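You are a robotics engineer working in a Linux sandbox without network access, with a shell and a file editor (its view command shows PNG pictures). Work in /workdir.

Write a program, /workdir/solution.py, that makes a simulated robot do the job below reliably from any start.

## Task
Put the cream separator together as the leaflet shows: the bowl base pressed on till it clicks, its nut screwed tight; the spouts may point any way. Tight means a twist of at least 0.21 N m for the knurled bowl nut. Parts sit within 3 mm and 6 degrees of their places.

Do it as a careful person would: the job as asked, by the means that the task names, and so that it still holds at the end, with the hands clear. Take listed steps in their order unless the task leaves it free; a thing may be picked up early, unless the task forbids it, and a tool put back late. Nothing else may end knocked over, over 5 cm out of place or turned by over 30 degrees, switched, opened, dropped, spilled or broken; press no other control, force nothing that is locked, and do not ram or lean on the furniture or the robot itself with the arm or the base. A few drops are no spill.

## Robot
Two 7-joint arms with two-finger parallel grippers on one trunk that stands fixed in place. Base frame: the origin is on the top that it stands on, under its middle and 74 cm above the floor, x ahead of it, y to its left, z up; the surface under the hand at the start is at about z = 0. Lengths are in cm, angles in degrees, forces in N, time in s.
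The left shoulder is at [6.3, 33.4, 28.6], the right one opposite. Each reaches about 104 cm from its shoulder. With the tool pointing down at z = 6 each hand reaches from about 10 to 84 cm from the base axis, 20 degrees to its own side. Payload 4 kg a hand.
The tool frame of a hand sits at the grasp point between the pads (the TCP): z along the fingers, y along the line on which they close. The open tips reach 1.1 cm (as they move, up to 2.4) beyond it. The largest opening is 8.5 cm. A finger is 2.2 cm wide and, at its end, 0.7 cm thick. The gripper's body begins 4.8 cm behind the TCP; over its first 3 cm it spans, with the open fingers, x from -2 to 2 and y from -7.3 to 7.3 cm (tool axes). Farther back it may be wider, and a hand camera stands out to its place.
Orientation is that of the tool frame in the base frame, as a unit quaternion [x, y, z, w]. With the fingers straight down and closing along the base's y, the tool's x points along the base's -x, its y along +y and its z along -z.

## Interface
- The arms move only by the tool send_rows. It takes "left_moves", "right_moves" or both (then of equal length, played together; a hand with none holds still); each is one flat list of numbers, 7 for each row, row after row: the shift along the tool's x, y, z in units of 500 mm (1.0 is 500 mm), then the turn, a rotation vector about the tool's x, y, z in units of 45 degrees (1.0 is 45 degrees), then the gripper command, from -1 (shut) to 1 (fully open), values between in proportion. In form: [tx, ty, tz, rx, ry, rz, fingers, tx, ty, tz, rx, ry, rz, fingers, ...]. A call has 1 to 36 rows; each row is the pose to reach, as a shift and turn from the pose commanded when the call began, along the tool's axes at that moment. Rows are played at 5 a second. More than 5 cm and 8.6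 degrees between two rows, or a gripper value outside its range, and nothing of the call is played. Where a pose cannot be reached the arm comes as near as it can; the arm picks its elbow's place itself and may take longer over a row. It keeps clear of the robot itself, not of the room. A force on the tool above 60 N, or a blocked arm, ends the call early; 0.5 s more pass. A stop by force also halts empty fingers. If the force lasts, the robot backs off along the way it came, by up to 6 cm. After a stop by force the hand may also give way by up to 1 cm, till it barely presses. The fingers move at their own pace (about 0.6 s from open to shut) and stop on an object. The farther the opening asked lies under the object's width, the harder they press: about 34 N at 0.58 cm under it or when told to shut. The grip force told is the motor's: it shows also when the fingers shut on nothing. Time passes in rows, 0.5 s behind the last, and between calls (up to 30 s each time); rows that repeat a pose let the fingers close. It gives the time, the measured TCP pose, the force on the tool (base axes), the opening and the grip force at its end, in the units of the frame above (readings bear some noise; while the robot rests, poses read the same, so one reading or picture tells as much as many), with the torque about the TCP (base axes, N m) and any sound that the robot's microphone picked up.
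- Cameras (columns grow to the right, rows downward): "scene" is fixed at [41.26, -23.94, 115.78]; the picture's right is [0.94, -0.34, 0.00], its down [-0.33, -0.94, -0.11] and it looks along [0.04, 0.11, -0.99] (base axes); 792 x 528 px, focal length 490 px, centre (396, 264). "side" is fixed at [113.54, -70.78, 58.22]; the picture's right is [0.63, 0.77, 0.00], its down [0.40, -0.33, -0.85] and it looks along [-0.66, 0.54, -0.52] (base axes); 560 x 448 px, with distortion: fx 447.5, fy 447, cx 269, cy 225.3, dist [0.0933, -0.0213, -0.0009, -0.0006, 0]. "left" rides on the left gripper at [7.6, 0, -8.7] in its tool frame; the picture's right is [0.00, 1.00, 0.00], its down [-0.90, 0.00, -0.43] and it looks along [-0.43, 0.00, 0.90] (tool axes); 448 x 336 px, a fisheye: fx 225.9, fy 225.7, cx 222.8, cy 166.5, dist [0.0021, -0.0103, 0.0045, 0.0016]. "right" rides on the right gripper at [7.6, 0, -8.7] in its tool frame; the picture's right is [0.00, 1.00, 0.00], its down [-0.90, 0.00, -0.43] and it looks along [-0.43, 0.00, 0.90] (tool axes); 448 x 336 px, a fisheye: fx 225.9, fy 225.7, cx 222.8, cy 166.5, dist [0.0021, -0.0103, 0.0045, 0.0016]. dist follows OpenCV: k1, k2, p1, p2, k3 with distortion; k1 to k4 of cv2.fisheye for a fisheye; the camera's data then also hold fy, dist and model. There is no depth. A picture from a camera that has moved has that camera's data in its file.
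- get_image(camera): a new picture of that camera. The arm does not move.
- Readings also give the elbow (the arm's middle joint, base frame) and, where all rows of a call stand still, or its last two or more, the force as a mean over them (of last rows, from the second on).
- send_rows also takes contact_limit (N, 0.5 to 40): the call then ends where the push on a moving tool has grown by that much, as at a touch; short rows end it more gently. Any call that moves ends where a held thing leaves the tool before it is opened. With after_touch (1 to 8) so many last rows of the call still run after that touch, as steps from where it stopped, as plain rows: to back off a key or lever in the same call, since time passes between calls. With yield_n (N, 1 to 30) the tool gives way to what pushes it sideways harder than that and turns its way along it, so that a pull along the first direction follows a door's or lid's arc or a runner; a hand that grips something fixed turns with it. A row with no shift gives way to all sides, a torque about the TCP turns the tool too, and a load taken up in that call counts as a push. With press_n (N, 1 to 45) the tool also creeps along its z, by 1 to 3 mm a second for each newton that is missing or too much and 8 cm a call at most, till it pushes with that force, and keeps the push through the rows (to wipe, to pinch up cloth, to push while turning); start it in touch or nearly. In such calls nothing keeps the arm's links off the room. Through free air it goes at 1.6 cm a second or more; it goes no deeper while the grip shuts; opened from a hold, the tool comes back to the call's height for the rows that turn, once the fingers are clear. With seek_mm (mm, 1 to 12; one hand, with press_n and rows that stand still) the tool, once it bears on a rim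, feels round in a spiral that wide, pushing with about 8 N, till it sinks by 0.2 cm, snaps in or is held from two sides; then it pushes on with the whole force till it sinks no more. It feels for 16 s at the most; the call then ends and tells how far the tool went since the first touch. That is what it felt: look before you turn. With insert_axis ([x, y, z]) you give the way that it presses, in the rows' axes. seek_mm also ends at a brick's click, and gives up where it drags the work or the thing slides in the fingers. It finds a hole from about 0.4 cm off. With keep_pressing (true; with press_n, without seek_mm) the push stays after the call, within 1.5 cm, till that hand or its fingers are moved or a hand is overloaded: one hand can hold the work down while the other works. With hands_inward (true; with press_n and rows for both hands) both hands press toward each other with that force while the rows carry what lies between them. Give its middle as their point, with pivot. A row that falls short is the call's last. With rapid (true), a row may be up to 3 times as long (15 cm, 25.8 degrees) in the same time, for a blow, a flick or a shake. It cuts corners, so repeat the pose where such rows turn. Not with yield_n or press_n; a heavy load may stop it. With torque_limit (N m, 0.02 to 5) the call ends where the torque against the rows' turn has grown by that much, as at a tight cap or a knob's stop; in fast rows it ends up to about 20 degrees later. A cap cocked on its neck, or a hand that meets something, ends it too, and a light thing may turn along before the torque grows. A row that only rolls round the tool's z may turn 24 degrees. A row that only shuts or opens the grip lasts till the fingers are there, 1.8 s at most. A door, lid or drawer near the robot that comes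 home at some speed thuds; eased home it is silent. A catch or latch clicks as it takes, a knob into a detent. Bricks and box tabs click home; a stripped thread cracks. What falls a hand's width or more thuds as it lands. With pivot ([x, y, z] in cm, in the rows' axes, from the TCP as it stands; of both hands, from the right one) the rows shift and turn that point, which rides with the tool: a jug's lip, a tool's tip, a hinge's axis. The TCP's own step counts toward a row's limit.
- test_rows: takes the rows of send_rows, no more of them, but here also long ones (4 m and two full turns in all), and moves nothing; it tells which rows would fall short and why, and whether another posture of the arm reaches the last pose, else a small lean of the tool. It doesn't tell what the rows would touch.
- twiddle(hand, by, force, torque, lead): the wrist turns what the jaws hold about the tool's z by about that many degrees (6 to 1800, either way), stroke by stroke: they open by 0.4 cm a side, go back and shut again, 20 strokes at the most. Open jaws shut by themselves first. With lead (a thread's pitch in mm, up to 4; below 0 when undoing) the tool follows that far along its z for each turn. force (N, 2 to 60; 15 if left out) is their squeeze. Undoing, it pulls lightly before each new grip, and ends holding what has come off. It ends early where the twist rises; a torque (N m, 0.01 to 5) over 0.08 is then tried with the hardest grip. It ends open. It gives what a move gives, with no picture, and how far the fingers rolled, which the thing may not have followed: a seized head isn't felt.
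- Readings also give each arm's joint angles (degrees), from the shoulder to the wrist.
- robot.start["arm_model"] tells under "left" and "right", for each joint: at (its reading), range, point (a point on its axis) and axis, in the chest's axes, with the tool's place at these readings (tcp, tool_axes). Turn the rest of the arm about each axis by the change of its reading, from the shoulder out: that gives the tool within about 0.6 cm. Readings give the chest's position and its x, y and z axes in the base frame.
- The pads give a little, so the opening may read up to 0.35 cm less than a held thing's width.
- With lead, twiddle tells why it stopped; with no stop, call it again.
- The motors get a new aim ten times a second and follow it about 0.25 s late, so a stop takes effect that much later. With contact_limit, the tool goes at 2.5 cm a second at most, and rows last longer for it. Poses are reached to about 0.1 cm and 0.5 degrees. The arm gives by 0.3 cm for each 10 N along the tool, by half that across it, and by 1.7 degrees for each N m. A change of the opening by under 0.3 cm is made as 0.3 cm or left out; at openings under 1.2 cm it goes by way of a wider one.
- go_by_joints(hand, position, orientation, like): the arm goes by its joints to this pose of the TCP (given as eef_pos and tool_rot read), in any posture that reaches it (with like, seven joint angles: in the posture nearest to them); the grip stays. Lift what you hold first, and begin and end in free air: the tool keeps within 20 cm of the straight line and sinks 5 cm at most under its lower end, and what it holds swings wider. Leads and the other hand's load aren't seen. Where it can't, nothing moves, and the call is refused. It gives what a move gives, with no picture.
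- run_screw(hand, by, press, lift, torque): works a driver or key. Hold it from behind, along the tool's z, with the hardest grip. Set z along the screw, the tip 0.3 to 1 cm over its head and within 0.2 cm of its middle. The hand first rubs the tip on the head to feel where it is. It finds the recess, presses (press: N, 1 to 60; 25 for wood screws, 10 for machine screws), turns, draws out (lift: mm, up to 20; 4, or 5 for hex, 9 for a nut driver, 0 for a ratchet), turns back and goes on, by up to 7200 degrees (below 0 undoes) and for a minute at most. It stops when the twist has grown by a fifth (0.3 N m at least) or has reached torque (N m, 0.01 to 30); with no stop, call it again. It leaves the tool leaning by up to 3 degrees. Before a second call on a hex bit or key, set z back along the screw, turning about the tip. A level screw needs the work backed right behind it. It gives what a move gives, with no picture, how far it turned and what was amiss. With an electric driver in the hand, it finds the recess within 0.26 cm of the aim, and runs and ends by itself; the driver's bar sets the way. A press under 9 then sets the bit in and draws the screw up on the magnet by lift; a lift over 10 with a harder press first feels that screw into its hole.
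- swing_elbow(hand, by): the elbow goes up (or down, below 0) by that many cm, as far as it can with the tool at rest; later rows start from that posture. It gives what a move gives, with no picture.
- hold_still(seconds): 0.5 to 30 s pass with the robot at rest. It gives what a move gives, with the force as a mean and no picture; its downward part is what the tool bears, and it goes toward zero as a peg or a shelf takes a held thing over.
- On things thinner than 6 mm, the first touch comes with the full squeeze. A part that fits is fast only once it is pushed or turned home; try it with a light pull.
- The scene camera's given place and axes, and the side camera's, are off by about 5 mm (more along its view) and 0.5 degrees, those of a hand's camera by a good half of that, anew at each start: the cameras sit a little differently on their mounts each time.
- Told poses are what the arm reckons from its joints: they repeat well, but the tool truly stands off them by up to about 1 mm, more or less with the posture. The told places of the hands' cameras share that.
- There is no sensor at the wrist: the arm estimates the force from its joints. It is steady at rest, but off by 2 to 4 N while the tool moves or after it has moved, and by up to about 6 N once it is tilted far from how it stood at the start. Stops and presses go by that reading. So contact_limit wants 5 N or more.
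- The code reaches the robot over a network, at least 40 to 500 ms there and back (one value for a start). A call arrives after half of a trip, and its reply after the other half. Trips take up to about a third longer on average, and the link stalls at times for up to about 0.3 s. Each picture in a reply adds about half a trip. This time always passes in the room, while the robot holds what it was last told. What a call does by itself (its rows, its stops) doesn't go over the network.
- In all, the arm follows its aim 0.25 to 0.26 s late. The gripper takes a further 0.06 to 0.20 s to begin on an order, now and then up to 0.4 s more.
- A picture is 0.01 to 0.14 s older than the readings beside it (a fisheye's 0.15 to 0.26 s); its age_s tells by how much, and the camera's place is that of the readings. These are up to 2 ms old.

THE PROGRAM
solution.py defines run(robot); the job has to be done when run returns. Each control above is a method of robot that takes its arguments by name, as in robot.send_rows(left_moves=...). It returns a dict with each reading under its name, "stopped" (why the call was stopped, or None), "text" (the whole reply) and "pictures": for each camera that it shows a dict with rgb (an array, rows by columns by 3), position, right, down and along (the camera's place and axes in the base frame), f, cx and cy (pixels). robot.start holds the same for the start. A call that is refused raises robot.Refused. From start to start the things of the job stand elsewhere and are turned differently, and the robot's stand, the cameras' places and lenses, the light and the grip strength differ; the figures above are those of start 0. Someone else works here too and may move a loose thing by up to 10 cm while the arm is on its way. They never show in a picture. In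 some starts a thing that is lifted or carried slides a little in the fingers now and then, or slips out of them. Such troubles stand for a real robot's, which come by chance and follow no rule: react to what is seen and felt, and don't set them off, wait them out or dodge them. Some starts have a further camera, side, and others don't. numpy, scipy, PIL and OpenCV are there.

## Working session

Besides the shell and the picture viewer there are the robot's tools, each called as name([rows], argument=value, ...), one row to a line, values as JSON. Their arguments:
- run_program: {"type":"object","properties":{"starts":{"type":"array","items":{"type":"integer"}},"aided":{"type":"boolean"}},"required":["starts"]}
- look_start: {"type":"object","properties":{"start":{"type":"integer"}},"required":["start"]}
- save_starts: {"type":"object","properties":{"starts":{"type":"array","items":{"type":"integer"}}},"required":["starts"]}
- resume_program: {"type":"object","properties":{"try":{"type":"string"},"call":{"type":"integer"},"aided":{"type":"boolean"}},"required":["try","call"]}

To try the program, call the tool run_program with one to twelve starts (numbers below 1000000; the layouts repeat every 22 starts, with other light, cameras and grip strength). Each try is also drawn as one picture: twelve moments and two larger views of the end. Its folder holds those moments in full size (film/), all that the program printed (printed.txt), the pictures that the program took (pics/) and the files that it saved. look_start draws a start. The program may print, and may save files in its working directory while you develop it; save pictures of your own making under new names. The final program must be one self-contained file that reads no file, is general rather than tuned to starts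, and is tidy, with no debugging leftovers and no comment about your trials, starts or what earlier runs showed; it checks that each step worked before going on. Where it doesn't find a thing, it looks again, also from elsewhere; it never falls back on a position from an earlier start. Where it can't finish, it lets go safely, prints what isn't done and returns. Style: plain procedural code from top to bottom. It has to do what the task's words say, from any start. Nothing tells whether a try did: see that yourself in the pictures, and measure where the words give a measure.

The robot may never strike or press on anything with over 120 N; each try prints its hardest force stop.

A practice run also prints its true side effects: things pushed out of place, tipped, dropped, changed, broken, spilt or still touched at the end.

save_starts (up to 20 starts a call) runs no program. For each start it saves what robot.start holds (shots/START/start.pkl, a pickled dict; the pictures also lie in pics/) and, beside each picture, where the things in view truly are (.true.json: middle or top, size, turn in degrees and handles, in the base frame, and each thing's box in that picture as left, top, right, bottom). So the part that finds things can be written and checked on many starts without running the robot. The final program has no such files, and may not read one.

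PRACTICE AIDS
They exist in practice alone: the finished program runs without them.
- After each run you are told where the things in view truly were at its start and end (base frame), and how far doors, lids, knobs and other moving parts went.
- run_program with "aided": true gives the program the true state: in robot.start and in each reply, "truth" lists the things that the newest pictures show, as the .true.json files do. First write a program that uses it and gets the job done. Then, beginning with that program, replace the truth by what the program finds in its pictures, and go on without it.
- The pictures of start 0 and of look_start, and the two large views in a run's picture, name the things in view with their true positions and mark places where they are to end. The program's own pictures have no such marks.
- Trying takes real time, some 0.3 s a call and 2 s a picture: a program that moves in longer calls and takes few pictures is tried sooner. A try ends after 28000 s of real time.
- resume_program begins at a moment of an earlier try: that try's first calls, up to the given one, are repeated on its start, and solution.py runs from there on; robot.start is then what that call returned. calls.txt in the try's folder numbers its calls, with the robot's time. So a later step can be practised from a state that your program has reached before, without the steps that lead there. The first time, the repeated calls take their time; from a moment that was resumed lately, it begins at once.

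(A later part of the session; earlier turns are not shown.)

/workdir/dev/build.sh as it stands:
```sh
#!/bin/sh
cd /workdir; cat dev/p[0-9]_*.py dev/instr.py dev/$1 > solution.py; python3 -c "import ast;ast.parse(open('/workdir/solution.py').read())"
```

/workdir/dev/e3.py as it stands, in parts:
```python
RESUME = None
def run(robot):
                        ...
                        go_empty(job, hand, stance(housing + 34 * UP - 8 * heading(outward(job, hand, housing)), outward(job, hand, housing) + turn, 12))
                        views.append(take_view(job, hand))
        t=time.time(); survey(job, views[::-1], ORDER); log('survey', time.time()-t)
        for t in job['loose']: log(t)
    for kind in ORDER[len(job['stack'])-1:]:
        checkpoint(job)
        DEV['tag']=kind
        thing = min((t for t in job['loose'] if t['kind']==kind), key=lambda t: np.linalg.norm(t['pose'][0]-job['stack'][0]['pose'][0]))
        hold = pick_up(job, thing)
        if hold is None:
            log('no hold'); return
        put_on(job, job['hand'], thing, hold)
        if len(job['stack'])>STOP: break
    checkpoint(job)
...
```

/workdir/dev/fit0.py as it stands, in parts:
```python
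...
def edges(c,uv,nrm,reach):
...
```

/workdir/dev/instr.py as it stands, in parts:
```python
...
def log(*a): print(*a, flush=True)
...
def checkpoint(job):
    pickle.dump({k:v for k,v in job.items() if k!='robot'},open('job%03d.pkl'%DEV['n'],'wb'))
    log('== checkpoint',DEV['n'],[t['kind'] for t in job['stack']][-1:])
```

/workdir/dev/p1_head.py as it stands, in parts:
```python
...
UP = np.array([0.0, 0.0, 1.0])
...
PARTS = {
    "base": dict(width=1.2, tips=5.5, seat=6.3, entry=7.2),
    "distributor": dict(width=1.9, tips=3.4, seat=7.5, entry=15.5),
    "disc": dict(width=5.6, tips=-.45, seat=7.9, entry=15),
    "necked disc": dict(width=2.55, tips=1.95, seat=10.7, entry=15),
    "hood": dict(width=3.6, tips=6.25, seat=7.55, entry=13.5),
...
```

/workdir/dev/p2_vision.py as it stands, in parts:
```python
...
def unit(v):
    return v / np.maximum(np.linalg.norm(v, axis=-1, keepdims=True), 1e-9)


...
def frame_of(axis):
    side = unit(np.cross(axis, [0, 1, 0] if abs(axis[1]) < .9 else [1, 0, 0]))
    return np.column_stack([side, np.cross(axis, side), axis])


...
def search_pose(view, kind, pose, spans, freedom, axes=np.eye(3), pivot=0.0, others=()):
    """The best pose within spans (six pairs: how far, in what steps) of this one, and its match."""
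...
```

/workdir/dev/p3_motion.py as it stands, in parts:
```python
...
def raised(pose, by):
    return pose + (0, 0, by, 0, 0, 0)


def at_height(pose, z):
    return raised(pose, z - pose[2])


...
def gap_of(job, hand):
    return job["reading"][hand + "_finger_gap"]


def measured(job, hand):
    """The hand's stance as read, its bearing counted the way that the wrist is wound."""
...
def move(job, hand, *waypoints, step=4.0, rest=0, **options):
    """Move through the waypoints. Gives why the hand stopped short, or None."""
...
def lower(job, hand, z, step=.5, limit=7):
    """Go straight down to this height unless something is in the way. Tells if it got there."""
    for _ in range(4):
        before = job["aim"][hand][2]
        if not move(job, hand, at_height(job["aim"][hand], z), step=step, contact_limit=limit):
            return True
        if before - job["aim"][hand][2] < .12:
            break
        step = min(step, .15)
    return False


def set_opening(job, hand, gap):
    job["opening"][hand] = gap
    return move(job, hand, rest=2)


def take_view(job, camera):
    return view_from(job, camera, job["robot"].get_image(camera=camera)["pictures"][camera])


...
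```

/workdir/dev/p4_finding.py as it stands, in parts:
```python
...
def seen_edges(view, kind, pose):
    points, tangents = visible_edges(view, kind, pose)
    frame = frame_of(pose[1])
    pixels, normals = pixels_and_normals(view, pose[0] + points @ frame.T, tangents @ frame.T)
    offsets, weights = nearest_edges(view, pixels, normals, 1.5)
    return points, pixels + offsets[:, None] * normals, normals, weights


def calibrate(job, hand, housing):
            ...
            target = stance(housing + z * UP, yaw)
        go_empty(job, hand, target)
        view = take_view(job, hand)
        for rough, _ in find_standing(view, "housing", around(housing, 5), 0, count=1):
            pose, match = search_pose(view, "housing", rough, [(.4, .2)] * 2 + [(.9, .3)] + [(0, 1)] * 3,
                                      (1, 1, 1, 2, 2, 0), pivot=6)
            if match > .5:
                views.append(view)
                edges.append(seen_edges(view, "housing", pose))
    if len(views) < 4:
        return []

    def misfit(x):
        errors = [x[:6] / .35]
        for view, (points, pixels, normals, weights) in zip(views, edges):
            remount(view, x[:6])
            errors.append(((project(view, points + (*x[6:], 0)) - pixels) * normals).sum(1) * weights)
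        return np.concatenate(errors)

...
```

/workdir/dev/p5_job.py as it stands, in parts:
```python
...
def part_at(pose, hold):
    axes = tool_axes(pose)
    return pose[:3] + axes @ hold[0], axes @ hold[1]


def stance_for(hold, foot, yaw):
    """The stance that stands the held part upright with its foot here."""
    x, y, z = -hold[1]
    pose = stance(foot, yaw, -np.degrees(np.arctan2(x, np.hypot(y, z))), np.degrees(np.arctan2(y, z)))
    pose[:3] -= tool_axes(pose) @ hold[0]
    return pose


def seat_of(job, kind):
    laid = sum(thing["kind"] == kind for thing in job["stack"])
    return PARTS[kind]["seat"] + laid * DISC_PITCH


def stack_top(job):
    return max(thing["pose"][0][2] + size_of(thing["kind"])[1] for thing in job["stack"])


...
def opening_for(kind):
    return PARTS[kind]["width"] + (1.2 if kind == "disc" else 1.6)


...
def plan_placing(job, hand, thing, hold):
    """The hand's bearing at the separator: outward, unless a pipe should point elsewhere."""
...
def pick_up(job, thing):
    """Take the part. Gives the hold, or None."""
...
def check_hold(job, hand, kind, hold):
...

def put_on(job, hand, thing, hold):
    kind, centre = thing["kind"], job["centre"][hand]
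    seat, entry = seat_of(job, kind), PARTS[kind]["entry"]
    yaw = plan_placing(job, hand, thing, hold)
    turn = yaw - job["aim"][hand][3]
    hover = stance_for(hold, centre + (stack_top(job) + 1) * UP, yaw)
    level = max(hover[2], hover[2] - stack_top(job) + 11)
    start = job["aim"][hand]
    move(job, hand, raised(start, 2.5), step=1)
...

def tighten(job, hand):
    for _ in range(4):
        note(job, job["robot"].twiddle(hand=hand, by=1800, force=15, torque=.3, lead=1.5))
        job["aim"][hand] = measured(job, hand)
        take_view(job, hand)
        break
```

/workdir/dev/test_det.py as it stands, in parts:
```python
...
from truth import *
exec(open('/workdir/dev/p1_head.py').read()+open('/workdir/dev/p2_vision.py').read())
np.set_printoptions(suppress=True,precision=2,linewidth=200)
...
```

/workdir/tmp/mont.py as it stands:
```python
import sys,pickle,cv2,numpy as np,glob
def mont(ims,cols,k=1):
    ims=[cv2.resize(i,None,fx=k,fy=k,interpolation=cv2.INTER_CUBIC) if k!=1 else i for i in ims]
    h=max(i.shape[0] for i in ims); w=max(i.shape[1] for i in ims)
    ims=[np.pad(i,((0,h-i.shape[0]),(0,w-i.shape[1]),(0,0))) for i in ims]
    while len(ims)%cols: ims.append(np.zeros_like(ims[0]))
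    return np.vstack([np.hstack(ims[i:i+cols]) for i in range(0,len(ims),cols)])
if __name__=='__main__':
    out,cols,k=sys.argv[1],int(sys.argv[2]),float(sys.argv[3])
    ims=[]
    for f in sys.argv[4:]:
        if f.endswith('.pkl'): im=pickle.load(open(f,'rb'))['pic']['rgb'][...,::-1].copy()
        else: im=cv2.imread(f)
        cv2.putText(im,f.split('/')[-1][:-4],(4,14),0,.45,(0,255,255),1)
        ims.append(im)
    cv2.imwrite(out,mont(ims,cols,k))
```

run_program(starts=[3], aided=true)

```text
start 3: the program crashed; ended at 72 s after 37 calls; force stops 0; side effects: none; picture: runs/008_start3/film.png
truly, at the start (base frame, cm): bowl distributor middle [37.1, -4.6, 3.0], turned 80.0 degrees; bowl disc middle [54.3, -17.8, 3.5], turned 90.0 degrees; bowl disc middle [54.3, -10.3, 3.5], turned 90.0 degrees; bowl disc middle [54.3, -2.8, 3.5], turned 90.0 degrees; bowl disc middle [54.3, 4.7, 3.5], turned 90.0 degrees; bowl disc middle [46.7, -17.8, 3.5], turned 90.0 degrees; bowl disc middle [46.7, -10.3, 3.5], turned 90.0 degrees; bowl disc middle [46.7, -2.8, 3.5], turned 90.0 degrees; necked disc middle [33.7, -12.7, 1.7], turned 93.0 degrees; bowl hood middle [32.1, -25.7, 3.9], turned 58.0 degrees; skim milk spout middle [52.9, 31.0, 3.7], turned -102.0 degrees; cream spout middle [46.4, 56.4, 2.4], turned -67.0 degrees; float chamber middle [31.8, 35.8, 1.7], turned 58.0 degrees; milk float middle [50.8, 13.4, 1.2], turned 83.0 degrees; milk tank middle [26.7, 55.2, 3.6], turned 94.0 degrees; tap plug middle [46.7, 4.7, 5.1], turned 90.0 degrees
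truly, at the end (base frame, cm): bowl distributor middle [37.1, -4.6, 3.0], turned 80.0 degrees; bowl disc middle [54.3, -17.8, 3.5], turned 90.0 degrees; bowl disc middle [54.3, -10.3, 3.5], turned 90.0 degrees; bowl disc middle [54.3, -2.8, 3.5], turned 90.0 degrees; bowl disc middle [54.3, 4.7, 3.5], turned 90.0 degrees; bowl disc middle [46.7, -17.8, 3.5], turned 90.0 degrees; bowl disc middle [46.7, -10.3, 3.5], turned 90.0 degrees; bowl disc middle [46.7, -2.8, 3.5], turned 90.0 degrees; necked disc middle [33.7, -12.7, 1.7], turned 93.0 degrees; bowl hood middle [32.1, -25.7, 3.9], turned 58.0 degrees; skim milk spout middle [52.9, 31.0, 3.7], turned -102.0 degrees; cream spout middle [46.4, 56.4, 2.4], turned -67.0 degrees; float chamber middle [31.8, 35.8, 1.7], turned 58.0 degrees; milk float middle [50.8, 13.4, 1.2], turned 83.0 degrees; milk tank middle [26.7, 55.2, 3.6], turned 94.0 degrees; tap plug middle [46.7, 4.7, 5.1], turned 90.0 degrees
 22.89  33.97 -62.27  12.15   0.1 ] F [1.6, 1.4, 2.0] T [-0.12, 0.32, 0.0] gap 8.52 0.1 
  #21 t=44.2 r [ 40.56 -57.58  42.03 -34.8    0.14  -0.08] F [0.8, -0.5, -1.3] T [-0.06, -0.01, 0.06] gap 8.52 0.0 
  #22 t=49.1 r [36.65 15.67 25.   58.   -0.1   0.06] F [-0.6, 0.7, -1.1] T [-0.12, -0.15, -0.08] gap 8.52 0.1 
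  #24 t=53.0 r [ 35.09  22.5   17.05 -31.58  -0.02  -0.36] F [0.0, 0.9, -0.7] T [-0.1, -0.03, -0.07] gap 8.52 0.1 
  #26 t=54.7 r [ 39.35  19.86  12.96 -41.84   0.12  -0.32] F [1.2, 0.2, 0.3] T [0.02, 0.09, -0.03] gap 8.52 0.0 
  #28 t=58.7 r [39.3  19.82 11.95 58.15  0.06  0.1 ] F [1.2, 1.0, 0.6] T [-0.18, 0.13, 0.08] gap 8.52 0.1 
  #30 t=62.8 r [ 39.37  19.86  12.99 158.1   -0.07  -0.25] F [1.4, -0.3, -1.2] T [0.02, 0.22, -0.04] gap 8.52 0.0 
  #32 t=64.4 r [ 43.64  17.17  16.96 148.09   0.22   0.06] F [0.3, 0.7, -0.4] T [-0.17, 0.14, -0.03] gap 8.52 0.0 
{'left': array([  -0.64,   17.84,   13.8 ,   -0.08, -121.9 ,  137.43]), 'right': array([   0.51,   17.71,   15.61,    0.05, -122.18,  129.63])} {'left': array([37.61, 19.67,  0.  ]), 'right': array([37.59, 19.86,  0.  ])}
  #34 t=67.8 r [35.12 13.11 34.03 97.89 12.14  0.22] F [1.6, -1.9, -0.4] T [0.37, 0.22, -0.03] gap 8.52 0.0 
  #36 t=71.2 r [35.16 13.14 34.02 18.26 11.89  0.18] F [-1.0, 0.6, -1.2] T [-0.05, -0.22, 0.01] gap 8.52 0.0 
survey 28.610185146331787
{'kind': 'disc', 'pose': (array([50.63, 69.33,  2.62]), array([0., 0., 1.])), 'match': 0.4134633302946248}
{'kind': 'float chamber', 'pose': (array([30.06, 35.73,  0.  ]), array([0., 0., 1.])), 'match': 0.3603024532860818}
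{'kind': 'disc', 'pose': (array([55.88, 75.02,  2.62]), array([0., 0., 1.])), 'match': 0.374265285326877}
{'kind': 'disc', 'pose': (array([46.24, 42.18,  2.62]), array([0., 0., 1.])), 'match': 0.367825458073126}
{'kind': 'disc', 'pose': (array([ 52.6 , -17.83,   2.62]), array([0., 0., 1.])), 'match': 0.3677075306933738}
{'kind': 'disc', 'pose': (array([12.1 ,  2.28,  2.62]), array([0., 0., 1.])), 'match': 0.36030947173868605}
== checkpoint 37 ['housing']
Traceback (most recent call last):
  File "solution.py", line 1067, in run
    thing = min((t for t in job['loose'] if t['kind']==kind), key=lambda t: np.linalg.norm(t['pose'][0]-job['stack'][0]['pose'][0]))
ValueError: min() iterable argument is empty
```

```bash
cd /workdir; python3 - <<'E'
p=open('dev/p2_vision.py').read()
p=p.replace("side = unit(np.cross(axis, [0, 1, 0] if abs(axis[1]) < .9 else [1, 0, 0]))","side = unit(np.cross([0, 1, 0] if abs(axis[1]) < .9 else [1, 0, 0], axis))")
open('dev/p2_vision.py','w').write(p)
p=open('dev/p4_finding.py').read()
p=p.replace('''                edges.append(seen_edges(view, "housing", pose))
''','''                edges.append(seen_edges(view, "housing", pose))
                housing = rough[0] if len(views) == 1 else housing
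''')
open('dev/p4_finding.py','w').write(p)
E
dev/build.sh e3.py
```

```text
(no output)
```

run_program(starts=[3], aided=true)

```text
start 3: the program ran to its end; ended at 214 s after 118 calls; force stops 0; side effects: none; picture: runs/009_start3/film.png
truly, at the start (base frame, cm): bowl distributor middle [37.1, -4.6, 3.0], turned 80.0 degrees; bowl disc middle [54.3, -17.8, 3.5], turned 90.0 degrees; bowl disc middle [54.3, -10.3, 3.5], turned 90.0 degrees; bowl disc middle [54.3, -2.8, 3.5], turned 90.0 degrees; bowl disc middle [54.3, 4.7, 3.5], turned 90.0 degrees; bowl disc middle [46.7, -17.8, 3.5], turned 90.0 degrees; bowl disc middle [46.7, -10.3, 3.5], turned 90.0 degrees; bowl disc middle [46.7, -2.8, 3.5], turned 90.0 degrees; necked disc middle [33.7, -12.7, 1.7], turned 93.0 degrees; bowl hood middle [32.1, -25.7, 3.9], turned 58.0 degrees; skim milk spout middle [52.9, 31.0, 3.7], turned -102.0 degrees; cream spout middle [46.4, 56.4, 2.4], turned -67.0 degrees; float chamber middle [31.8, 35.8, 1.7], turned 58.0 degrees; milk float middle [50.8, 13.4, 1.2], turned 83.0 degrees; milk tank middle [26.7, 55.2, 3.6], turned 94.0 degrees; tap plug middle [46.7, 4.7, 5.1], turned 90.0 degrees
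truly, at the end (base frame, cm): bowl distributor middle [37.1, -4.5, 3.0], turned 80.0 degrees; bowl disc middle [54.3, -17.8, 3.5], turned 90.0 degrees; bowl disc middle [54.3, -10.3, 3.5], turned 90.0 degrees; bowl disc middle [54.3, -2.8, 3.5], turned 90.0 degrees; bowl disc middle [41.6, 19.4, 7.1], turned 99.0 degrees; bowl disc middle [46.7, -17.8, 3.5], turned 90.0 degrees; bowl disc middle [46.7, -10.3, 3.5], turned 90.0 degrees; bowl disc middle [41.6, 19.4, 7.6], turned 102.0 degrees; necked disc middle [33.7, -12.7, 1.7], turned 93.0 degrees; bowl hood middle [32.1, -25.7, 3.9], turned 58.0 degrees; skim milk spout middle [52.9, 31.0, 3.7], turned -102.0 degrees; cream spout middle [46.4, 56.4, 2.4], turned -67.0 degrees; float chamber middle [31.8, 35.8, 1.7], turned 58.0 degrees; milk float middle [50.8, 13.4, 1.2], turned 83.0 degrees; milk tank middle [26.7, 55.2, 3.6], turned 94.0 degrees; tap plug middle [46.7, 4.7, 5.1], turned 90.0 degrees
] F [0.5, 1.1, 1.0] T [-0.22, 0.0, 0.03] gap 5.56 33.2 
  #93 t=181.7 r [40.99 19.95 12.12 56.82  0.42  0.29] F [-0.4, -0.7, 0.4] T [0.02, -0.1, 0.11] gap 5.56 33.8 
  #94 t=182.6 r [40.99 19.96 12.17 56.82  0.42  0.29] F [-0.4, -0.7, 0.4] T [0.02, -0.11, 0.11] gap 5.56 33.2 
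down disc (array([41.03, 20.03, 10.64]), array([-0.  , -0.01,  1.  ])) seat 7.9
  #96 t=184.2 r [40.99 19.97 12.15 56.82 -0.    0.  ] F [0.0, -0.2, -0.3] T [-0.08, -0.1, -0.03] gap 6.84 0.0 
  #97 t=186.1 r [41.05 19.94 20.06 56.82 -0.    0.  ] F [0.5, -1.0, 0.9] T [0.03, 0.01, -0.09] gap 6.84 0.3 
placed disc [ 0.21 -0.22  6.2 ] [-0.01 -0.01  1.  ] 0.7857084619047452
== checkpoint 98 ['disc']
  #99 t=189.4 r [46.78 -2.7  11.97 52.21 -0.16  0.2 ] F [-0.1, -1.6, 0.4] T [0.25, -0.1, 0.01] gap 6.84 0.1 
  #101 t=191.1 r [46.64 -2.75  7.72 52.21 -0.16  0.2 ] F [0.7, -0.6, 0.2] T [0.04, 0.0, 0.02] gap 6.84 0.1 
  #103 t=192.4 r [46.66 -2.75  7.75 52.21 -0.    0.26] F [0.6, -0.6, 0.1] T [0.03, -0.02, 0.02] gap 6.84 0.1 
  #104 t=194.9 r [46.64 -2.8   4.08 52.21 -0.16  0.2 ] F [2.2, -0.2, 1.2] T [-0.16, 0.28, 0.04] gap 6.84 0.1 
  #106 t=197.0 r [46.67 -2.79  4.14 52.21 -0.05  0.15] F [2.7, -0.2, 1.2] T [-0.17, 0.33, 0.05] gap 5.56 34.0 
gripped disc [46.69 -2.79  2.62] [46.73 -2.76  2.62] 0.7935419434427433
  #108 t=199.0 r [46.64 -2.78  6.69 52.1  -0.    0.26] F [0.6, 0.5, -1.7] T [-0.06, 0.03, -0.07] gap 5.56 33.5 
  #109 t=202.2 r [40.97 19.98 19.06 56.62 -0.04  0.41] F [-0.5, -1.6, -0.2] T [0.2, -0.14, -0.01] gap 5.56 33.3 
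hold disc (array([0.06, 0.03, 1.52]), array([-0., -0., -1.])) (array([-0.05,  0.05,  1.57]), array([ 0.01,  0.  , -1.  ])) 0.8552981303019289
  #111 t=204.4 r [40.98 19.94 16.79 56.62 -0.04  0.41] F [-0.1, 0.3, -1.0] T [-0.1, -0.06, 0.06] gap 5.56 33.5 
  #112 t=206.9 r [41.   19.94 15.74 56.62 -0.04  0.41] F [0.5, 0.7, 0.3] T [-0.12, 0.04, -0.07] gap 5.56 33.8 
  #113 t=209.4 r [40.99 19.95 12.14 56.62 -0.04  0.41] F [1.7, -0.6, -0.2] T [-0.05, 0.16, 0.02] gap 5.56 34.0 
  #114 t=210.4 r [40.99 19.96 12.18 56.62 -0.04  0.41] F [1.7, -0.6, -0.2] T [-0.05, 0.16, 0.03] gap 5.56 34.2 
down disc (array([41.04, 19.99, 10.66]), array([ 0., -0.,  1.])) seat 8.3
  #116 t=212.1 r [40.98 19.96 12.17 56.62 -0.04  0.41] F [1.7, -0.5, 0.0] T [-0.05, 0.17, 0.02] gap 6.84 0.0 
  #117 t=214.0 r [40.98 19.95 20.04 56.62 -0.04  0.41] F [0.9, 0.1, -0.6] T [-0.01, 0.18, 0.06] gap 6.84 0.1 
placed disc [ 0.29 -0.34  6.6 ] [-0.   -0.01  1.  ] 0.5505467734493041
== checkpoint 118 ['disc']
```

```bash
cd /workdir; sed -n 18,112p runs/009_start3/printed.txt | cut -c1-220
```

```text
  #28 t=58.5 r [41.23 20.08 12.   56.87  0.05 -0.16] F [1.4, -0.2, 0.3] T [-0.1, 0.1, 0.03] gap 8.52 0.0 
  #30 t=62.6 r [ 41.22  20.12  12.95 156.82  -0.05   0.22] F [0.2, 0.1, -1.2] T [0.03, 0.06, 0.03] gap 8.52 0.1 
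  #32 t=64.2 r [ 45.47  17.33  17.   146.76  -0.14   0.08] F [1.0, -0.2, -1.8] T [-0.06, 0.1, 0.07] gap 8.52 0.1 
{'left': array([-0.12,  0.34,  0.38,  0.17,  0.38, -0.54]), 'right': array([-0.2 ,  0.31, -0.13,  0.08, -0.13,  0.4 ])} {'left': array([40.93, 19.97,  0.  ]), 'right': array([41.05, 19.97,  0.  ])}
  #34 t=67.3 r [35.13 13.05 34.03 98.42 12.03 -0.24] F [2.0, -0.1, -0.9] T [-0.01, 0.31, -0.04] gap 8.52 0.1 
  #36 t=70.7 r [35.13 13.08 34.03 18.06 12.19 -0.08] F [-1.0, -0.2, -2.3] T [0.1, -0.31, 0.02] gap 8.52 0.0 
survey 27.150068044662476
{'kind': 'float chamber', 'pose': (array([31.84, 35.85,  0.  ]), array([0., 0., 1.])), 'match': 0.7527166798870301}
{'kind': 'skim spout', 'pose': (array([53.59, 34.14,  0.  ]), array([0., 0., 1.])), 'match': 0.7107605428569366, 'pipe': -104.0}
{'kind': 'base', 'pose': (array([32.35,  5.56,  0.  ]), array([0., 0., 1.])), 'match': 0.6939065494253954}
{'kind': 'disc', 'pose': (array([ 46.81, -10.17,   2.62]), array([0., 0., 1.])), 'match': 0.7051836059311946}
{'kind': 'float', 'pose': (array([50.96, 13.43,  0.  ]), array([0., 0., 1.])), 'match': 0.7047969556482273}
{'kind': 'disc', 'pose': (array([ 46.8 , -17.7 ,   2.62]), array([0., 0., 1.])), 'match': 0.6970277165991033}
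{'kind': 'disc', 'pose': (array([ 54.43, -10.16,   2.62]), array([0., 0., 1.])), 'match': 0.6938403973644193}
{'kind': 'nut', 'pose': (array([59.09, 13.26,  0.  ]), array([0., 0., 1.])), 'match': 0.7045015309917414}
{'kind': 'disc', 'pose': (array([54.41, -2.66,  2.62]), array([0., 0., 1.])), 'match': 0.6853747927495116}
{'kind': 'disc', 'pose': (array([46.81, -2.71,  2.62]), array([0., 0., 1.])), 'match': 0.6785121925526916}
{'kind': 'disc', 'pose': (array([54.4 ,  4.81,  2.62]), array([0., 0., 1.])), 'match': 0.6740549726751972}
{'kind': 'disc', 'pose': (array([ 54.45, -17.74,   2.62]), array([0., 0., 1.])), 'match': 0.6629895578405596}
{'kind': 'distributor', 'pose': (array([37.21, -4.44,  0.  ]), array([0., 0., 1.])), 'match': 0.660450442592175}
{'kind': 'cream spout', 'pose': (array([45.15, 59.38,  0.  ]), array([0., 0., 1.])), 'match': 0.609924732957936, 'pipe': -76.0}
{'kind': 'necked disc', 'pose': (array([ 33.84, -12.51,   0.  ]), array([0., 0., 1.])), 'match': 0.6281171938474632}
{'kind': 'hood', 'pose': (array([ 32.27, -25.75,   0.  ]), array([0., 0., 1.])), 'match': 0.5834107927919732}
{'kind': 'tap plug', 'pose': (array([46.83,  4.78,  1.4 ]), array([0., 0., 1.])), 'match': 0.5610337505565771}
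{'kind': 'tank', 'pose': (array([26.91, 54.8 ,  0.  ]), array([0., 0., 1.])), 'match': 0.40823513463283195}
== checkpoint 37 ['housing']
  #38 t=100.8 r [32.29  5.56 16.43 56.21 -0.    0.  ] F [0.1, 0.0, 2.0] T [0.02, 0.1, -0.04] gap 2.84 0.0 
  #40 t=102.5 r [32.22  5.58 13.4  56.05 -0.    0.  ] F [0.2, 1.2, -0.1] T [-0.24, -0.15, 0.0] gap 2.84 0.0 
  #42 t=103.9 r [32.23  5.57 13.42 56.05 -0.    0.  ] F [0.2, 1.2, -0.1] T [-0.25, -0.15, -0.01] gap 2.84 0.0 
  #43 t=107.0 r [32.23  5.52  7.87 56.05 -0.1   0.05] F [-0.2, 1.7, 0.3] T [-0.31, -0.16, -0.04] gap 2.84 0.1 
  #45 t=108.7 r [32.26  5.54  7.92 56.05  0.05  0.1 ] F [0.6, 0.9, 0.7] T [-0.23, -0.18, -0.04] gap 1.4 33.9 
gripped base [32.29  5.52  0.  ] [32.26  5.53  0.  ] 0.9381439915498081
  #47 t=110.5 r [32.3   5.5  10.43 56.05 -0.    0.  ] F [0.3, 0.0, -4.1] T [0.08, 0.04, -0.09] gap 1.4 33.3 
  #48 t=112.5 r [34.46  9.14 19.91 56.05 -0.05  0.15] F [-0.9, -1.9, 0.4] T [0.25, -0.17, -0.04] gap 0.0 24.5 ['heard: thud', 'stopped in row 6 (right hand): the held thing left the tool; the commanded pose is now the me
hold base (array([-0.01,  0.02,  7.92]), array([ 0., -0., -1.])) (array([ 0.33, -0.02,  7.24]), array([-0.13, -0.  , -0.99])) 0.15960203106527238
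  #50 t=115.5 r [34.47  9.1  15.36 56.05 -0.    0.  ] F [0.2, -0.4, 1.6] T [0.06, -0.12, 0.06] gap 0.0 24.4 
  #51 t=118.0 r [34.49  9.14 14.3  56.05 -0.    0.  ] F [-0.6, 0.0, 2.6] T [-0.2, -0.12, 0.05] gap 0.0 24.5 
  #52 t=119.1 r [34.47  9.12 14.98 56.05 -0.    0.  ] F [0.5, 0.2, -0.6] T [-0.04, -0.02, -0.18] gap 0.0 24.0 
  #53 t=121.8 r [34.42  9.15 13.84 56.05 -0.    0.  ] F [-0.8, -0.9, 0.0] T [0.21, -0.22, 0.13] gap 0.0 24.1 
down base (array([34.43,  9.13,  5.92]), array([-0.,  0.,  1.])) seat 6.3
  #54 t=125.5 r [34.43  9.11  5.79 56.05 -0.    0.  ] F [0.9, 1.2, -0.3] T [-0.19, 0.17, 0.04] gap 0.0 24.5 
pressed base (array([34.44,  9.09, -2.13]), array([-0.,  0.,  1.])) seat 6.3
  #56 t=127.3 r [34.44  9.13  5.81 56.05 -0.    0.  ] F [0.9, 1.2, -0.3] T [-0.18, 0.17, 0.03] gap 2.8 0.1 
  #57 t=130.0 r [34.49  9.16 20.02 56.05 -0.    0.  ] F [0.0, 0.6, -0.1] T [-0.17, -0.04, -0.09] gap 2.8 0.1 
placed base [ 0.01 -0.21  4.66] [ 0. -0.  1.] 0.16309546638023623
== checkpoint 58 ['base']
  #59 t=132.4 r [37.2  -4.45 12.22 43.43 -0.3  -0.13] F [-0.3, -0.1, -0.5] T [0.05, -0.03, 0.02] gap 3.48 0.0 
  #61 t=133.9 r [37.13 -4.54  9.2  43.43 -0.3  -0.13] F [0.3, -0.8, 0.0] T [0.05, -0.1, -0.05] gap 3.48 0.0 
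  #63 t=135.2 r [37.13 -4.55  9.21 43.43 -0.3  -0.13] F [0.3, -0.9, 0.0] T [0.07, -0.09, -0.04] gap 3.48 0.0 
  #64 t=137.5 r [37.15 -4.58  5.74 43.43 -0.3  -0.13] F [-1.4, -0.1, 0.1] T [-0.04, -0.11, 0.15] gap 3.48 0.1 
  #66 t=139.3 r [37.17 -4.58  5.79 43.43 -0.3  -0.13] F [-0.7, -0.5, 0.1] T [0.02, -0.05, 0.14] gap 1.92 33.7 
gripped distributor [37.12 -4.56  0.  ] [37.17 -4.59  0.  ] 0.7634568422348972
  #68 t=141.4 r [37.15 -4.49  8.37 43.43 -0.19 -0.17] F [0.5, -0.1, 2.7] T [-0.04, 0.17, -0.05] gap 0.0 23.9 ['stopped in row 4 (right hand): the held thing left the tool; the commanded pose is now the measured one']
  #69 t=142.5 r [37.19 -4.55 13.19 43.43 -0.19 -0.17] F [2.0, -1.3, -0.1] T [0.23, 0.28, -0.02] gap 0.0 27.6 ['stopped in row 2 (right hand): the held thing left the tool; the commanded pose is now the measured one']
hold distributor (array([ 0.02, -0.  ,  5.79]), array([-0.01,  0.  , -1.  ])) (array([ 0.14, -0.02,  5.5 ]), array([ 0.01,  0.  , -1.  ])) 0.07604346846862985
  #71 t=147.1 r [37.19 -4.59 21.63 43.43 -0.3  -0.13] F [0.4, 0.2, -1.2] T [-0.16, -0.02, -0.06] gap 0.0 27.5 
  #72 t=149.6 r [37.16 -4.53 20.52 43.43 -0.3  -0.13] F [1.2, 0.3, 0.0] T [-0.11, 0.07, 0.0] gap 0.0 27.1 
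  #73 t=153.1 r [37.16 -4.52 14.08 43.43 -0.3  -0.13] F [-1.1, -0.1, 2.0] T [-0.03, -0.15, 0.11] gap 0.0 27.0 
  #74 t=155.8 r [37.15 -4.57 12.86 43.43 -0.3  -0.13] F [0.3, -0.4, 0.3] T [0.07, 0.03, 0.08] gap 0.0 27.3 
down distributor (array([37.15, -4.58,  7.07]), array([0., 0., 1.])) seat 7.5
  #76 t=157.6 r [37.15 -4.58 12.85 43.43 -0.3  -0.13] F [0.3, -0.3, 0.5] T [0.06, 0.02, 0.08] gap 3.48 0.0 
  #77 t=159.5 r [37.16 -4.52 20.04 43.43 -0.3  -0.13] F [-0.1, -0.3, -0.6] T [0.0, -0.07, -0.01] gap 3.48 0.1 
placed distributor [0.  0.  7.5] [0. 0. 1.] 0.0
== checkpoint 78 ['distributor']
  #79 t=162.2 r [54.42  4.77 11.99 53.33  0.1   0.2 ] F [0.0, 1.3, -1.2] T [-0.2, -0.02, -0.02] gap 6.8 0.0 
  #81 t=163.9 r [54.34  4.69  7.71 53.33  0.05  0.1 ] F [-0.4, -0.5, 0.1] T [-0.09, -0.11, -0.03] gap 6.8 0.0 
  #83 t=165.1 r [54.33  4.71  7.73 53.33  0.05  0.1 ] F [-0.4, -0.5, 0.0] T [-0.08, -0.12, -0.02] gap 6.8 0.2 
  #84 t=167.6 r [54.28  4.66  4.1  53.33  0.1   0.2 ] F [-0.3, -0.7, 1.1] T [0.09, -0.17, 0.08] gap 6.8 0.1 
  #86 t=169.4 r [54.29  4.66  4.15 53.33  0.1   0.2 ] F [-0.5, -0.4, 1.4] T [0.08, -0.21, 0.08] gap 5.56 33.6 
gripped disc [54.31  4.7   2.62] [54.33  4.72  2.62] 0.8381718257800576
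  #88 t=171.2 r [54.31  4.66  6.69 53.33  0.21  0.15] F [0.0, 1.0, -1.1] T [-0.19, 0.0, -0.18] gap 5.56 33.8 
  #89 t=174.5 r [40.99 19.9  19.05 56.82  0.42  0.29] F [1.4, 0.1, -1.2] T [-0.09, 0.14, -0.05] gap 5.56 33.5 
hold disc (array([0.07, 0.  , 1.53]), array([ 0., -0., -1.])) (array([-0.02,  0.03,  1.59]), array([ 0.01, -0.  , -1.  ])) 0.8511775938647307
  #91 t=176.7 r [41.01 19.88 16.82 56.82  0.42  0.29] F [0.7, 0.4, 1.2] T [-0.14, 0.15, 0.1] gap 5.56 33.5 
  #92 t=179.2 r [41.03 19.92 15.74 56.82  0.42  0.29] F [0.5, 1.1, 1.0] T [-0.22, 0.0, 0.03] gap 5.56 33.2 
  #93 t=181.7 r [40.99 19.95 12.12 56.82  0.42  0.29] F [-0.4, -0.7, 0.4] T [0.02, -0.1, 0.11] gap 5.56 33.8 
  #94 t=182.6 r [40.99 19.96 12.17 56.82  0.42  0.29] F [-0.4, -0.7, 0.4] T [0.02, -0.11, 0.11] gap 5.56 33.2 
down disc (array([41.03, 20.03, 10.64]), array([-0.  , -0.01,  1.  ])) seat 7.9
  #96 t=184.2 r [40.99 19.97 12.15 56.82 -0.    0.  ] F [0.0, -0.2, -0.3] T [-0.08, -0.1, -0.03] gap 6.84 0.0 
  #97 t=186.1 r [41.05 19.94 20.06 56.82 -0.    0.  ] F [0.5, -1.0, 0.9] T [0.03, 0.01, -0.09] gap 6.84 0.3 
placed disc [ 0.21 -0.22  6.2 ] [-0.01 -0.01  1.  ] 0.7857084619047452
== checkpoint 98 ['disc']
  #99 t=189.4 r [46.78 -2.7  11.97 52.21 -0.16  0.2 ] F [-0.1, -1.6, 0.4] T [0.25, -0.1, 0.01] gap 6.84 0.1 
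  #101 t=191.1 r [46.64 -2.75  7.72 52.21 -0.16  0.2 ] F [0.7, -0.6, 0.2] T [0.04, 0.0, 0.02] gap 6.84 0.1 
  #103 t=192.4 r [46.66 -2.75  7.75 52.21 -0.    0.26] F [0.6, -0.6, 0.1] T [0.03, -0.02, 0.02] gap 6.84 0.1 
  #104 t=194.9 r [46.64 -2.8   4.08 52.21 -0.16  0.2 ] F [2.2, -0.2, 1.2] T [-0.16, 0.28, 0.04] gap 6.84 0.1 
  #106 t=197.0 r [46.67 -2.79  4.14 52.21 -0.05  0.15] F [2.7, -0.2, 1.2] T [-0.17, 0.33, 0.05] gap 5.56 34.0 
gripped disc [46.69 -2.79  2.62] [46.73 -2.76  2.62] 0.7935419434427433
  #108 t=199.0 r [46.64 -2.78  6.69 52.1  -0.    0.26] F [0.6, 0.5, -1.7] T [-0.06, 0.03, -0.07] gap 5.56 33.5 
  #109 t=202.2 r [40.97 19.98 19.06 56.62 -0.04  0.41] F [-0.5, -1.6, -0.2] T [0.2, -0.14, -0.01] gap 5.56 33.3 
hold disc (array([0.06, 0.03, 1.52]), array([-0., -0., -1.])) (array([-0.05,  0.05,  1.57]), array([ 0.01,  0.  , -1.  ])) 0.8552981303019289
  #111 t=204.4 r [40.98 19.94 16.79 56.62 -0.04  0.41] F [-0.1, 0.3, -1.0] T [-0.1, -0.06, 0.06] gap 5.56 33.5 
  #112 t=206.9 r [41.   19.94 15.74 56.62 -0.04  0.41] F [0.5, 0.7, 0.3] T [-0.12, 0.04, -0.07] gap 5.56 33.8 
  #113 t=209.4 r [40.99 19.95 12.14 56.62 -0.04  0.41] F [1.7, -0.6, -0.2] T [-0.05, 0.16, 0.02] gap 5.56 34.0 
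  #114 t=210.4 r [40.99 19.96 12.18 56.62 -0.04  0.41] F [1.7, -0.6, -0.2] T [-0.05, 0.16, 0.03] gap 5.56 34.2 
```

```bash
cd /workdir; python3 tmp/mont.py tmp/m.png 4 1 $(ls runs/009_start3/v*.pkl | grep -E "base|distr" | head -16)
```

```text
(no output)
```

View /workdir/tmp/m.png

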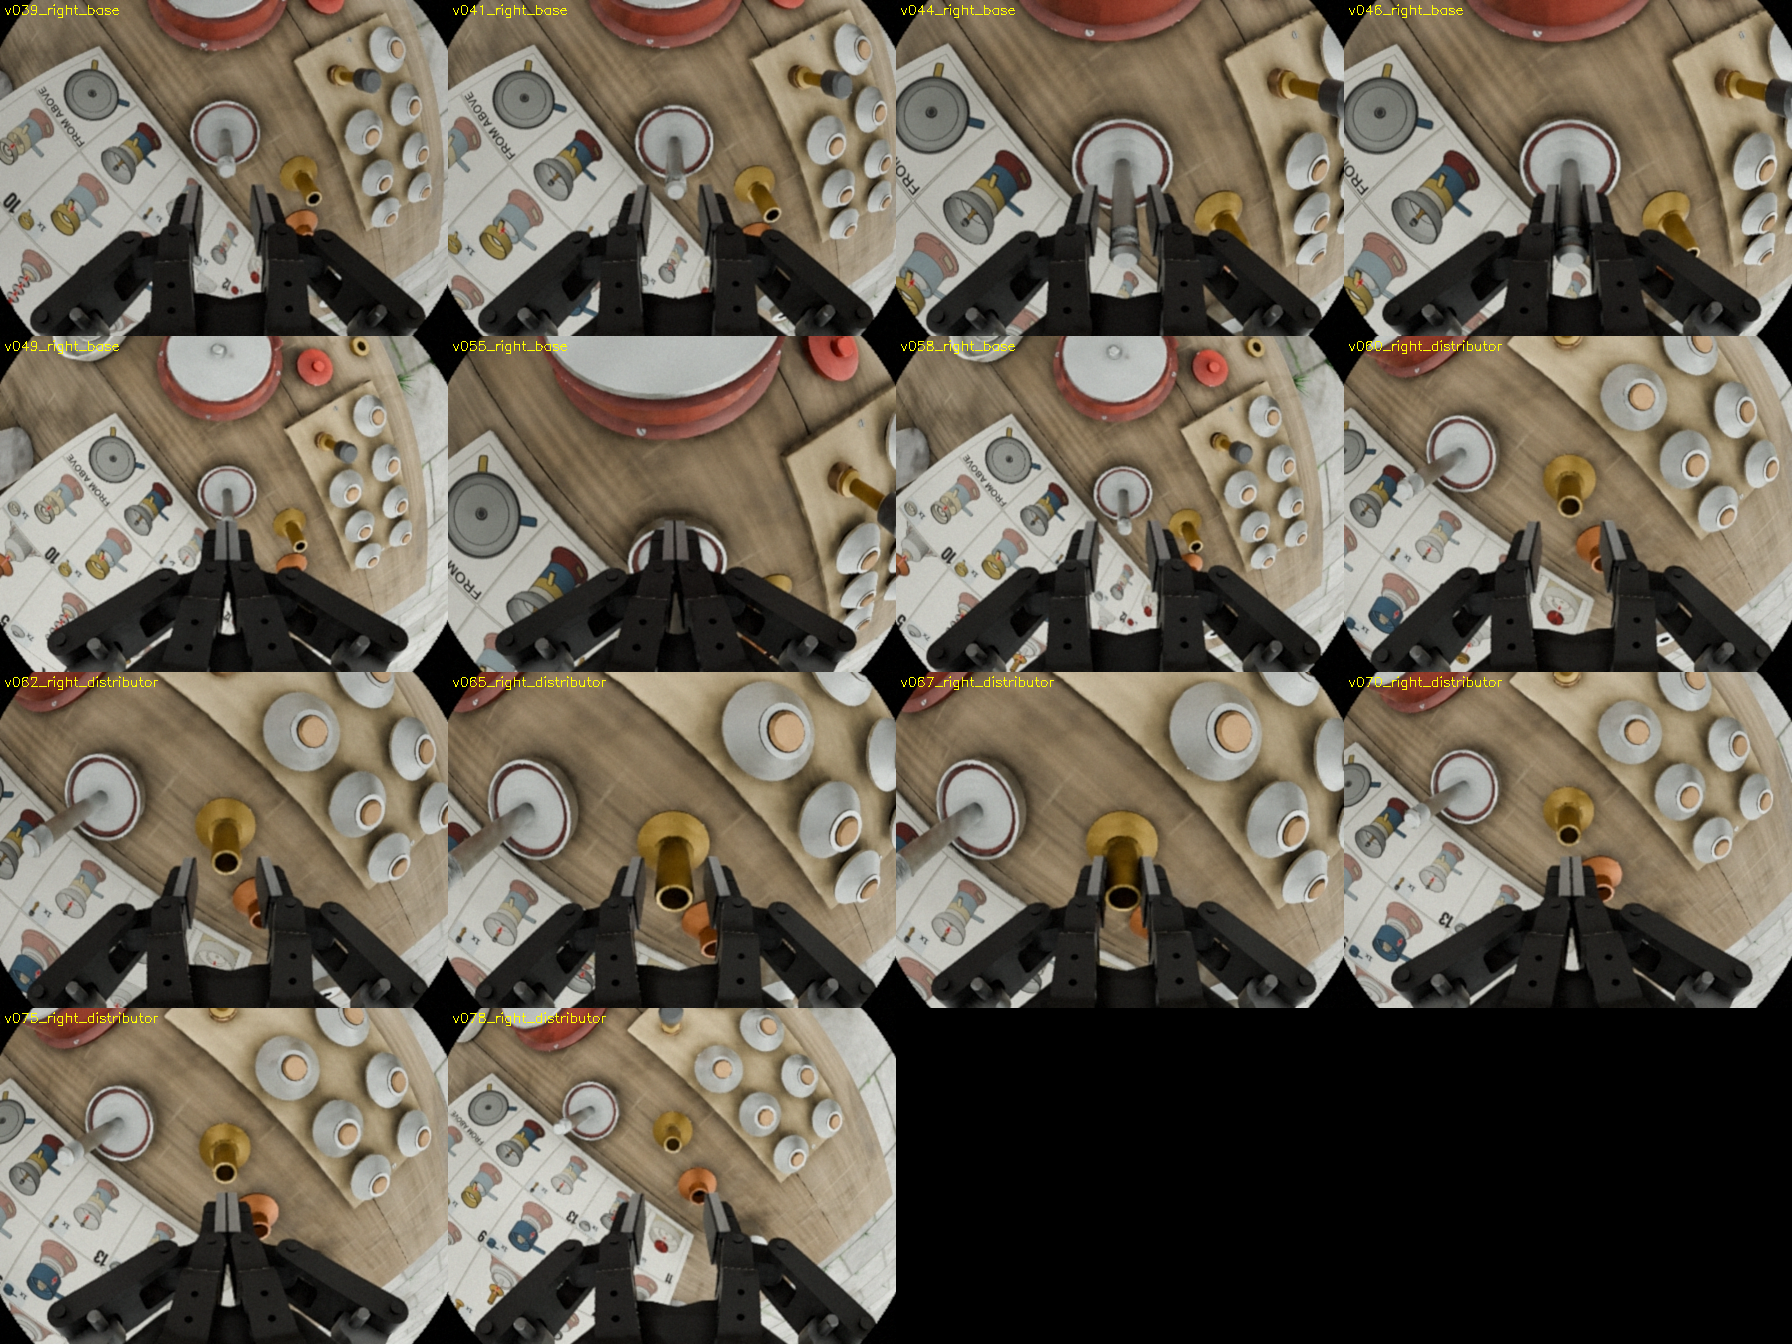

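```bash
cd /workdir; python3 - <<'E'
p=open('dev/p5_job.py').read()
a=p.index('def put_on'); b=p.index('def tighten')
p=p[:a]+'''def holding(job, hand, kind):
    return gap_of(job, hand) > .55 * PARTS[kind]["width"]


def put_on(job, hand, thing, hold):
    kind, centre = thing["kind"], job["centre"][hand]
    job['hold'] = hold
    seat, entry = seat_of(job, kind), PARTS[kind]["entry"]
    yaw = plan_placing(job, hand, thing, hold)
    turn = yaw - job["aim"][hand][3]
    hover = stance_for(hold, centre + (stack_top(job) + 1) * UP, yaw)
    level = max(hover[2], hover[2] - stack_top(job) + 11)
    start = job["aim"][hand]
    if (move(job, hand, raised(start, 2.5), step=1)
            or move(job, hand, at_height(start, level), at_height(hover, level), hover, rest=1)):
        log('LOST', kind, part_at(measured(job, hand), hold))
        thing["pose"] = (np.r_[part_at(measured(job, hand), hold)[0][:2], thing["pose"][0][2]], UP)
        return False
    check_hold(job, hand, kind, hold)
    offset = hover[2] - stack_top(job) - 1
    lowest = max(seat - .4, 10.6 if kind == "disc" else 0)
    for z, step in ((entry + .3, .5), (entry - .8, .15), (seat + .8, .5), (lowest, .15)):
        z = offset + max(z, lowest)
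        if z < job["aim"][hand][2] and not lower(job, hand, z, step=step):
            break
    log('down', kind, part_at(measured(job, hand), hold), 'seat', seat)
    if kind == "base":
        move(job, hand, rest=15, press_n=30)
        log('pressed', kind, part_at(measured(job, hand), hold), 'seat', seat)
    check_hold(job, hand, kind, hold)
    if kind == "nut":
        tighten(job, hand)
    set_opening(job, hand, opening_for(kind))
    job["loose"] = [other for other in job["loose"] if other is not thing]
    thing["pose"] = (centre + seat * UP, UP)
    if "pipe" in thing:
        thing["pipe"] += turn
    job["stack"].append(thing)
    job['hold'] = None
    move(job, hand, at_height(job["aim"][hand], stack_top(job) + 3.5), step=2, rest=1)
    view = take_view(job, hand)
    pose, match = search_pose(view, kind, thing["pose"], [(.2, .1), (.2, .1), (1.5, .15), (0, 1), (0, 1), (0, 1)], (.3, .3, 1, 2, 2, 0))
    log('placed', kind, pose[0] - centre, pose[1], match)
    return True


'''+p[b:]
open('dev/p5_job.py','w').write(p)
p=open('dev/p3_motion.py').read()
p=p.replace('''        if not move(job, hand, at_height(job["aim"][hand], z), step=step, contact_limit=limit):
            return True
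        if before - job["aim"][hand][2] < .12:''','''        stopped = move(job, hand, at_height(job["aim"][hand], z), step=step, contact_limit=limit)
        if not stopped:
            return True
        if before - job["aim"][hand][2] < .12 or "left the tool" in stopped:''')
open('dev/p3_motion.py','w').write(p)
e=open('dev/e3.py').read()
a=e.index('        hold = pick_up'); 
e=e[:a]+'''        for attempt in range(5):
            hold = pick_up(job, thing)
            if hold is None:
                log('no hold'); return
            if put_on(job, job['hand'], thing, hold): break
        if len(job['stack'])>STOP: break
    checkpoint(job)
STOP=11
'''
e=e.replace("RESUME = None","RESUME = ('009_start3',37)")
open('dev/e3.py','w').write(e)
E
dev/build.sh e3.py
```

```text
(no output)
```

resume_program(try="009_start3", call=37, aided=true)

```text
start 3: the program ran to its end; ended at 355 s after 198 calls; force stops 0; side effects: none; picture: runs/010_start3/film.png
truly, at the start (base frame, cm): bowl distributor middle [37.1, -4.6, 3.0], turned 80.0 degrees; bowl disc middle [54.3, -17.8, 3.5], turned 90.0 degrees; bowl disc middle [54.3, -10.3, 3.5], turned 90.0 degrees; bowl disc middle [54.3, -2.8, 3.5], turned 90.0 degrees; bowl disc middle [54.3, 4.7, 3.5], turned 90.0 degrees; bowl disc middle [46.7, -17.8, 3.5], turned 90.0 degrees; bowl disc middle [46.7, -10.3, 3.5], turned 90.0 degrees; bowl disc middle [46.7, -2.8, 3.5], turned 90.0 degrees; necked disc middle [33.7, -12.7, 1.7], turned 93.0 degrees; bowl hood middle [32.1, -25.7, 3.9], turned 58.0 degrees; skim milk spout middle [52.9, 31.0, 3.7], turned -102.0 degrees; cream spout middle [46.4, 56.4, 2.4], turned -67.0 degrees; float chamber middle [31.8, 35.8, 1.7], turned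 58.0 degrees; milk float middle [50.8, 13.4, 1.2], turned 83.0 degrees; milk tank middle [26.7, 55.2, 3.6], turned 94.0 degrees; tap plug middle [46.7, 4.7, 5.1], turned 90.0 degrees
truly, at the end (base frame, cm): bowl distributor middle [41.0, 19.9, 10.7], turned 93.0 degrees; bowl disc middle [41.0, 20.0, 11.8], turned 129.0 degrees; bowl disc middle [41.0, 20.0, 10.8], turned 91.0 degrees; bowl disc middle [41.0, 19.9, 9.8], turned 100.0 degrees; bowl disc middle [41.0, 19.9, 8.8], turned 98.0 degrees; bowl disc middle [41.0, 20.0, 11.3], turned 127.0 degrees; bowl disc middle [41.0, 19.9, 10.3], turned 101.0 degrees; bowl disc middle [41.0, 19.9, 9.3], turned 96.0 degrees; necked disc middle [30.0, -11.9, 1.7], turned 13.0 degrees; bowl hood middle [32.1, -25.7, 3.9], turned 58.0 degrees; skim milk spout middle [52.9, 31.0, 3.7], turned -102.0 degrees; cream spout middle [46.4, 56.4, 2.4], turned -67.0 degrees; float chamber middle [31.8, 35.8, 1.7], turned 58.0 degrees; milk float middle [50.8, 13.4, 1.2], turned 83.0 degrees; milk tank middle [26.7, 55.2, 3.6], turned 94.0 degrees; tap plug middle [46.7, 4.7, 5.1], turned 90.0 degrees
.1, 0.9, -1.3] T [-0.16, 0.06, -0.13] gap 5.48 33.9 
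  #213 t=325.9 r [41.12 19.98 19.09 56.87 -0.46  0.12] F [0.2, -2.1, -0.5] T [0.2, 0.04, 0.03] gap 5.48 33.5 
hold disc (array([-0.01, -0.03,  1.63]), array([-0.,  0., -1.])) (array([-0.05, -0.01,  1.59]), array([ 0., -0., -1.])) 0.8609123270516887
  #215 t=328.1 r [41.09 19.95 16.88 56.82 -0.46  0.12] F [-0.2, -0.1, 1.3] T [0.0, 0.04, 0.05] gap 5.48 32.9 
  #216 t=330.7 r [41.08 19.92 15.83 56.82 -0.46  0.12] F [0.3, 0.2, 1.4] T [-0.13, -0.02, -0.01] gap 5.48 33.4 
  #217 t=332.9 r [41.12 19.86 12.66 56.82 -0.46  0.12] F [2.4, 1.5, 0.9] T [-0.26, 0.34, -0.07] gap 5.48 33.8 
  #218 t=334.6 r [41.08 19.95 12.58 56.87 -0.35  0.32] F [-0.7, 0.0, 5.8] T [-0.35, 0.11, -0.01] gap 5.48 34.0 
down disc (array([41.03, 19.95, 10.95]), array([ 0.01, -0.  ,  1.  ])) seat 10.3
hold disc (array([-0.01, -0.03,  1.63]), array([-0.,  0., -1.])) (array([0.01, 0.01, 1.57]), array([-0.01, -0.  , -1.  ])) 0.6482418089762221
  #220 t=336.9 r [41.08 19.96 12.6  56.82 -0.56  0.17] F [-0.5, 1.0, 0.4] T [-0.28, -0.1, -0.03] gap 6.84 0.1 
  #221 t=338.8 r [41.13 19.91 19.97 56.87 -0.56  0.17] F [-0.1, 0.7, -0.7] T [-0.06, -0.06, 0.02] gap 6.84 0.0 
placed disc [-0.03 -0.02 10.88] [-0.02  0.01  1.  ] 0.789991748461637
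== checkpoint 222 ['disc']
  #223 t=342.4 r [ 33.9  -12.56  12.16  37.3   -0.25  -0.04] F [2.2, 0.4, -0.8] T [-0.13, 0.26, 0.01] gap 4.16 0.1 
  #225 t=344.2 r [ 33.8  -12.77   6.77  37.34  -0.36   0.  ] F [-0.7, 0.7, 2.0] T [-0.1, -0.02, -0.01] gap 4.16 0.1 
  #227 t=345.4 r [ 33.7  -12.76   6.79  37.2   -0.25  -0.04] F [0.4, 0.0, 1.8] T [-0.01, 0.15, -0.12] gap 4.16 0.0 
  #228 t=347.3 r [ 33.68 -12.81   4.46  37.34  -0.25  -0.04] F [-2.1, 0.0, 0.4] T [-0.02, -0.41, 0.06] gap 4.16 0.1 
  #230 t=349.1 r [ 33.7  -12.8    4.49  37.2   -0.25  -0.04] F [-1.3, 0.3, 1.2] T [-0.06, -0.29, 0.02] gap 2.68 33.6 
gripped necked disc [ 33.69 -12.67   0.  ] [ 33.8  -12.77   0.  ] 0.7824231956153219
  #232 t=350.9 r [ 33.74 -12.79   6.96  37.3   -0.25  -0.04] F [0.4, -1.3, -0.9] T [0.14, -0.04, -0.02] gap 2.68 34.1 
  #233 t=352.9 r [34.6  -9.11 22.14 39.15 -0.4  -0.1 ] F [-0.7, -0.3, 0.3] T [-0.07, -0.18, -0.07] gap 0.0 26.6 ['heard: thud', 'stopped in row 7 (right hand): the held thing left the tool; the commanded pose is now the measured one']
LOST necked disc (array([34.7 , -9.09, 17.65]), array([0., 0., 1.]))
  #234 t=354.6 r [34.66 -9.09 12.   40.49  0.04  0.11] F [0.9, -0.4, 0.4] T [0.06, 0.12, -0.06] gap 4.16 0.1 
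no hold
```

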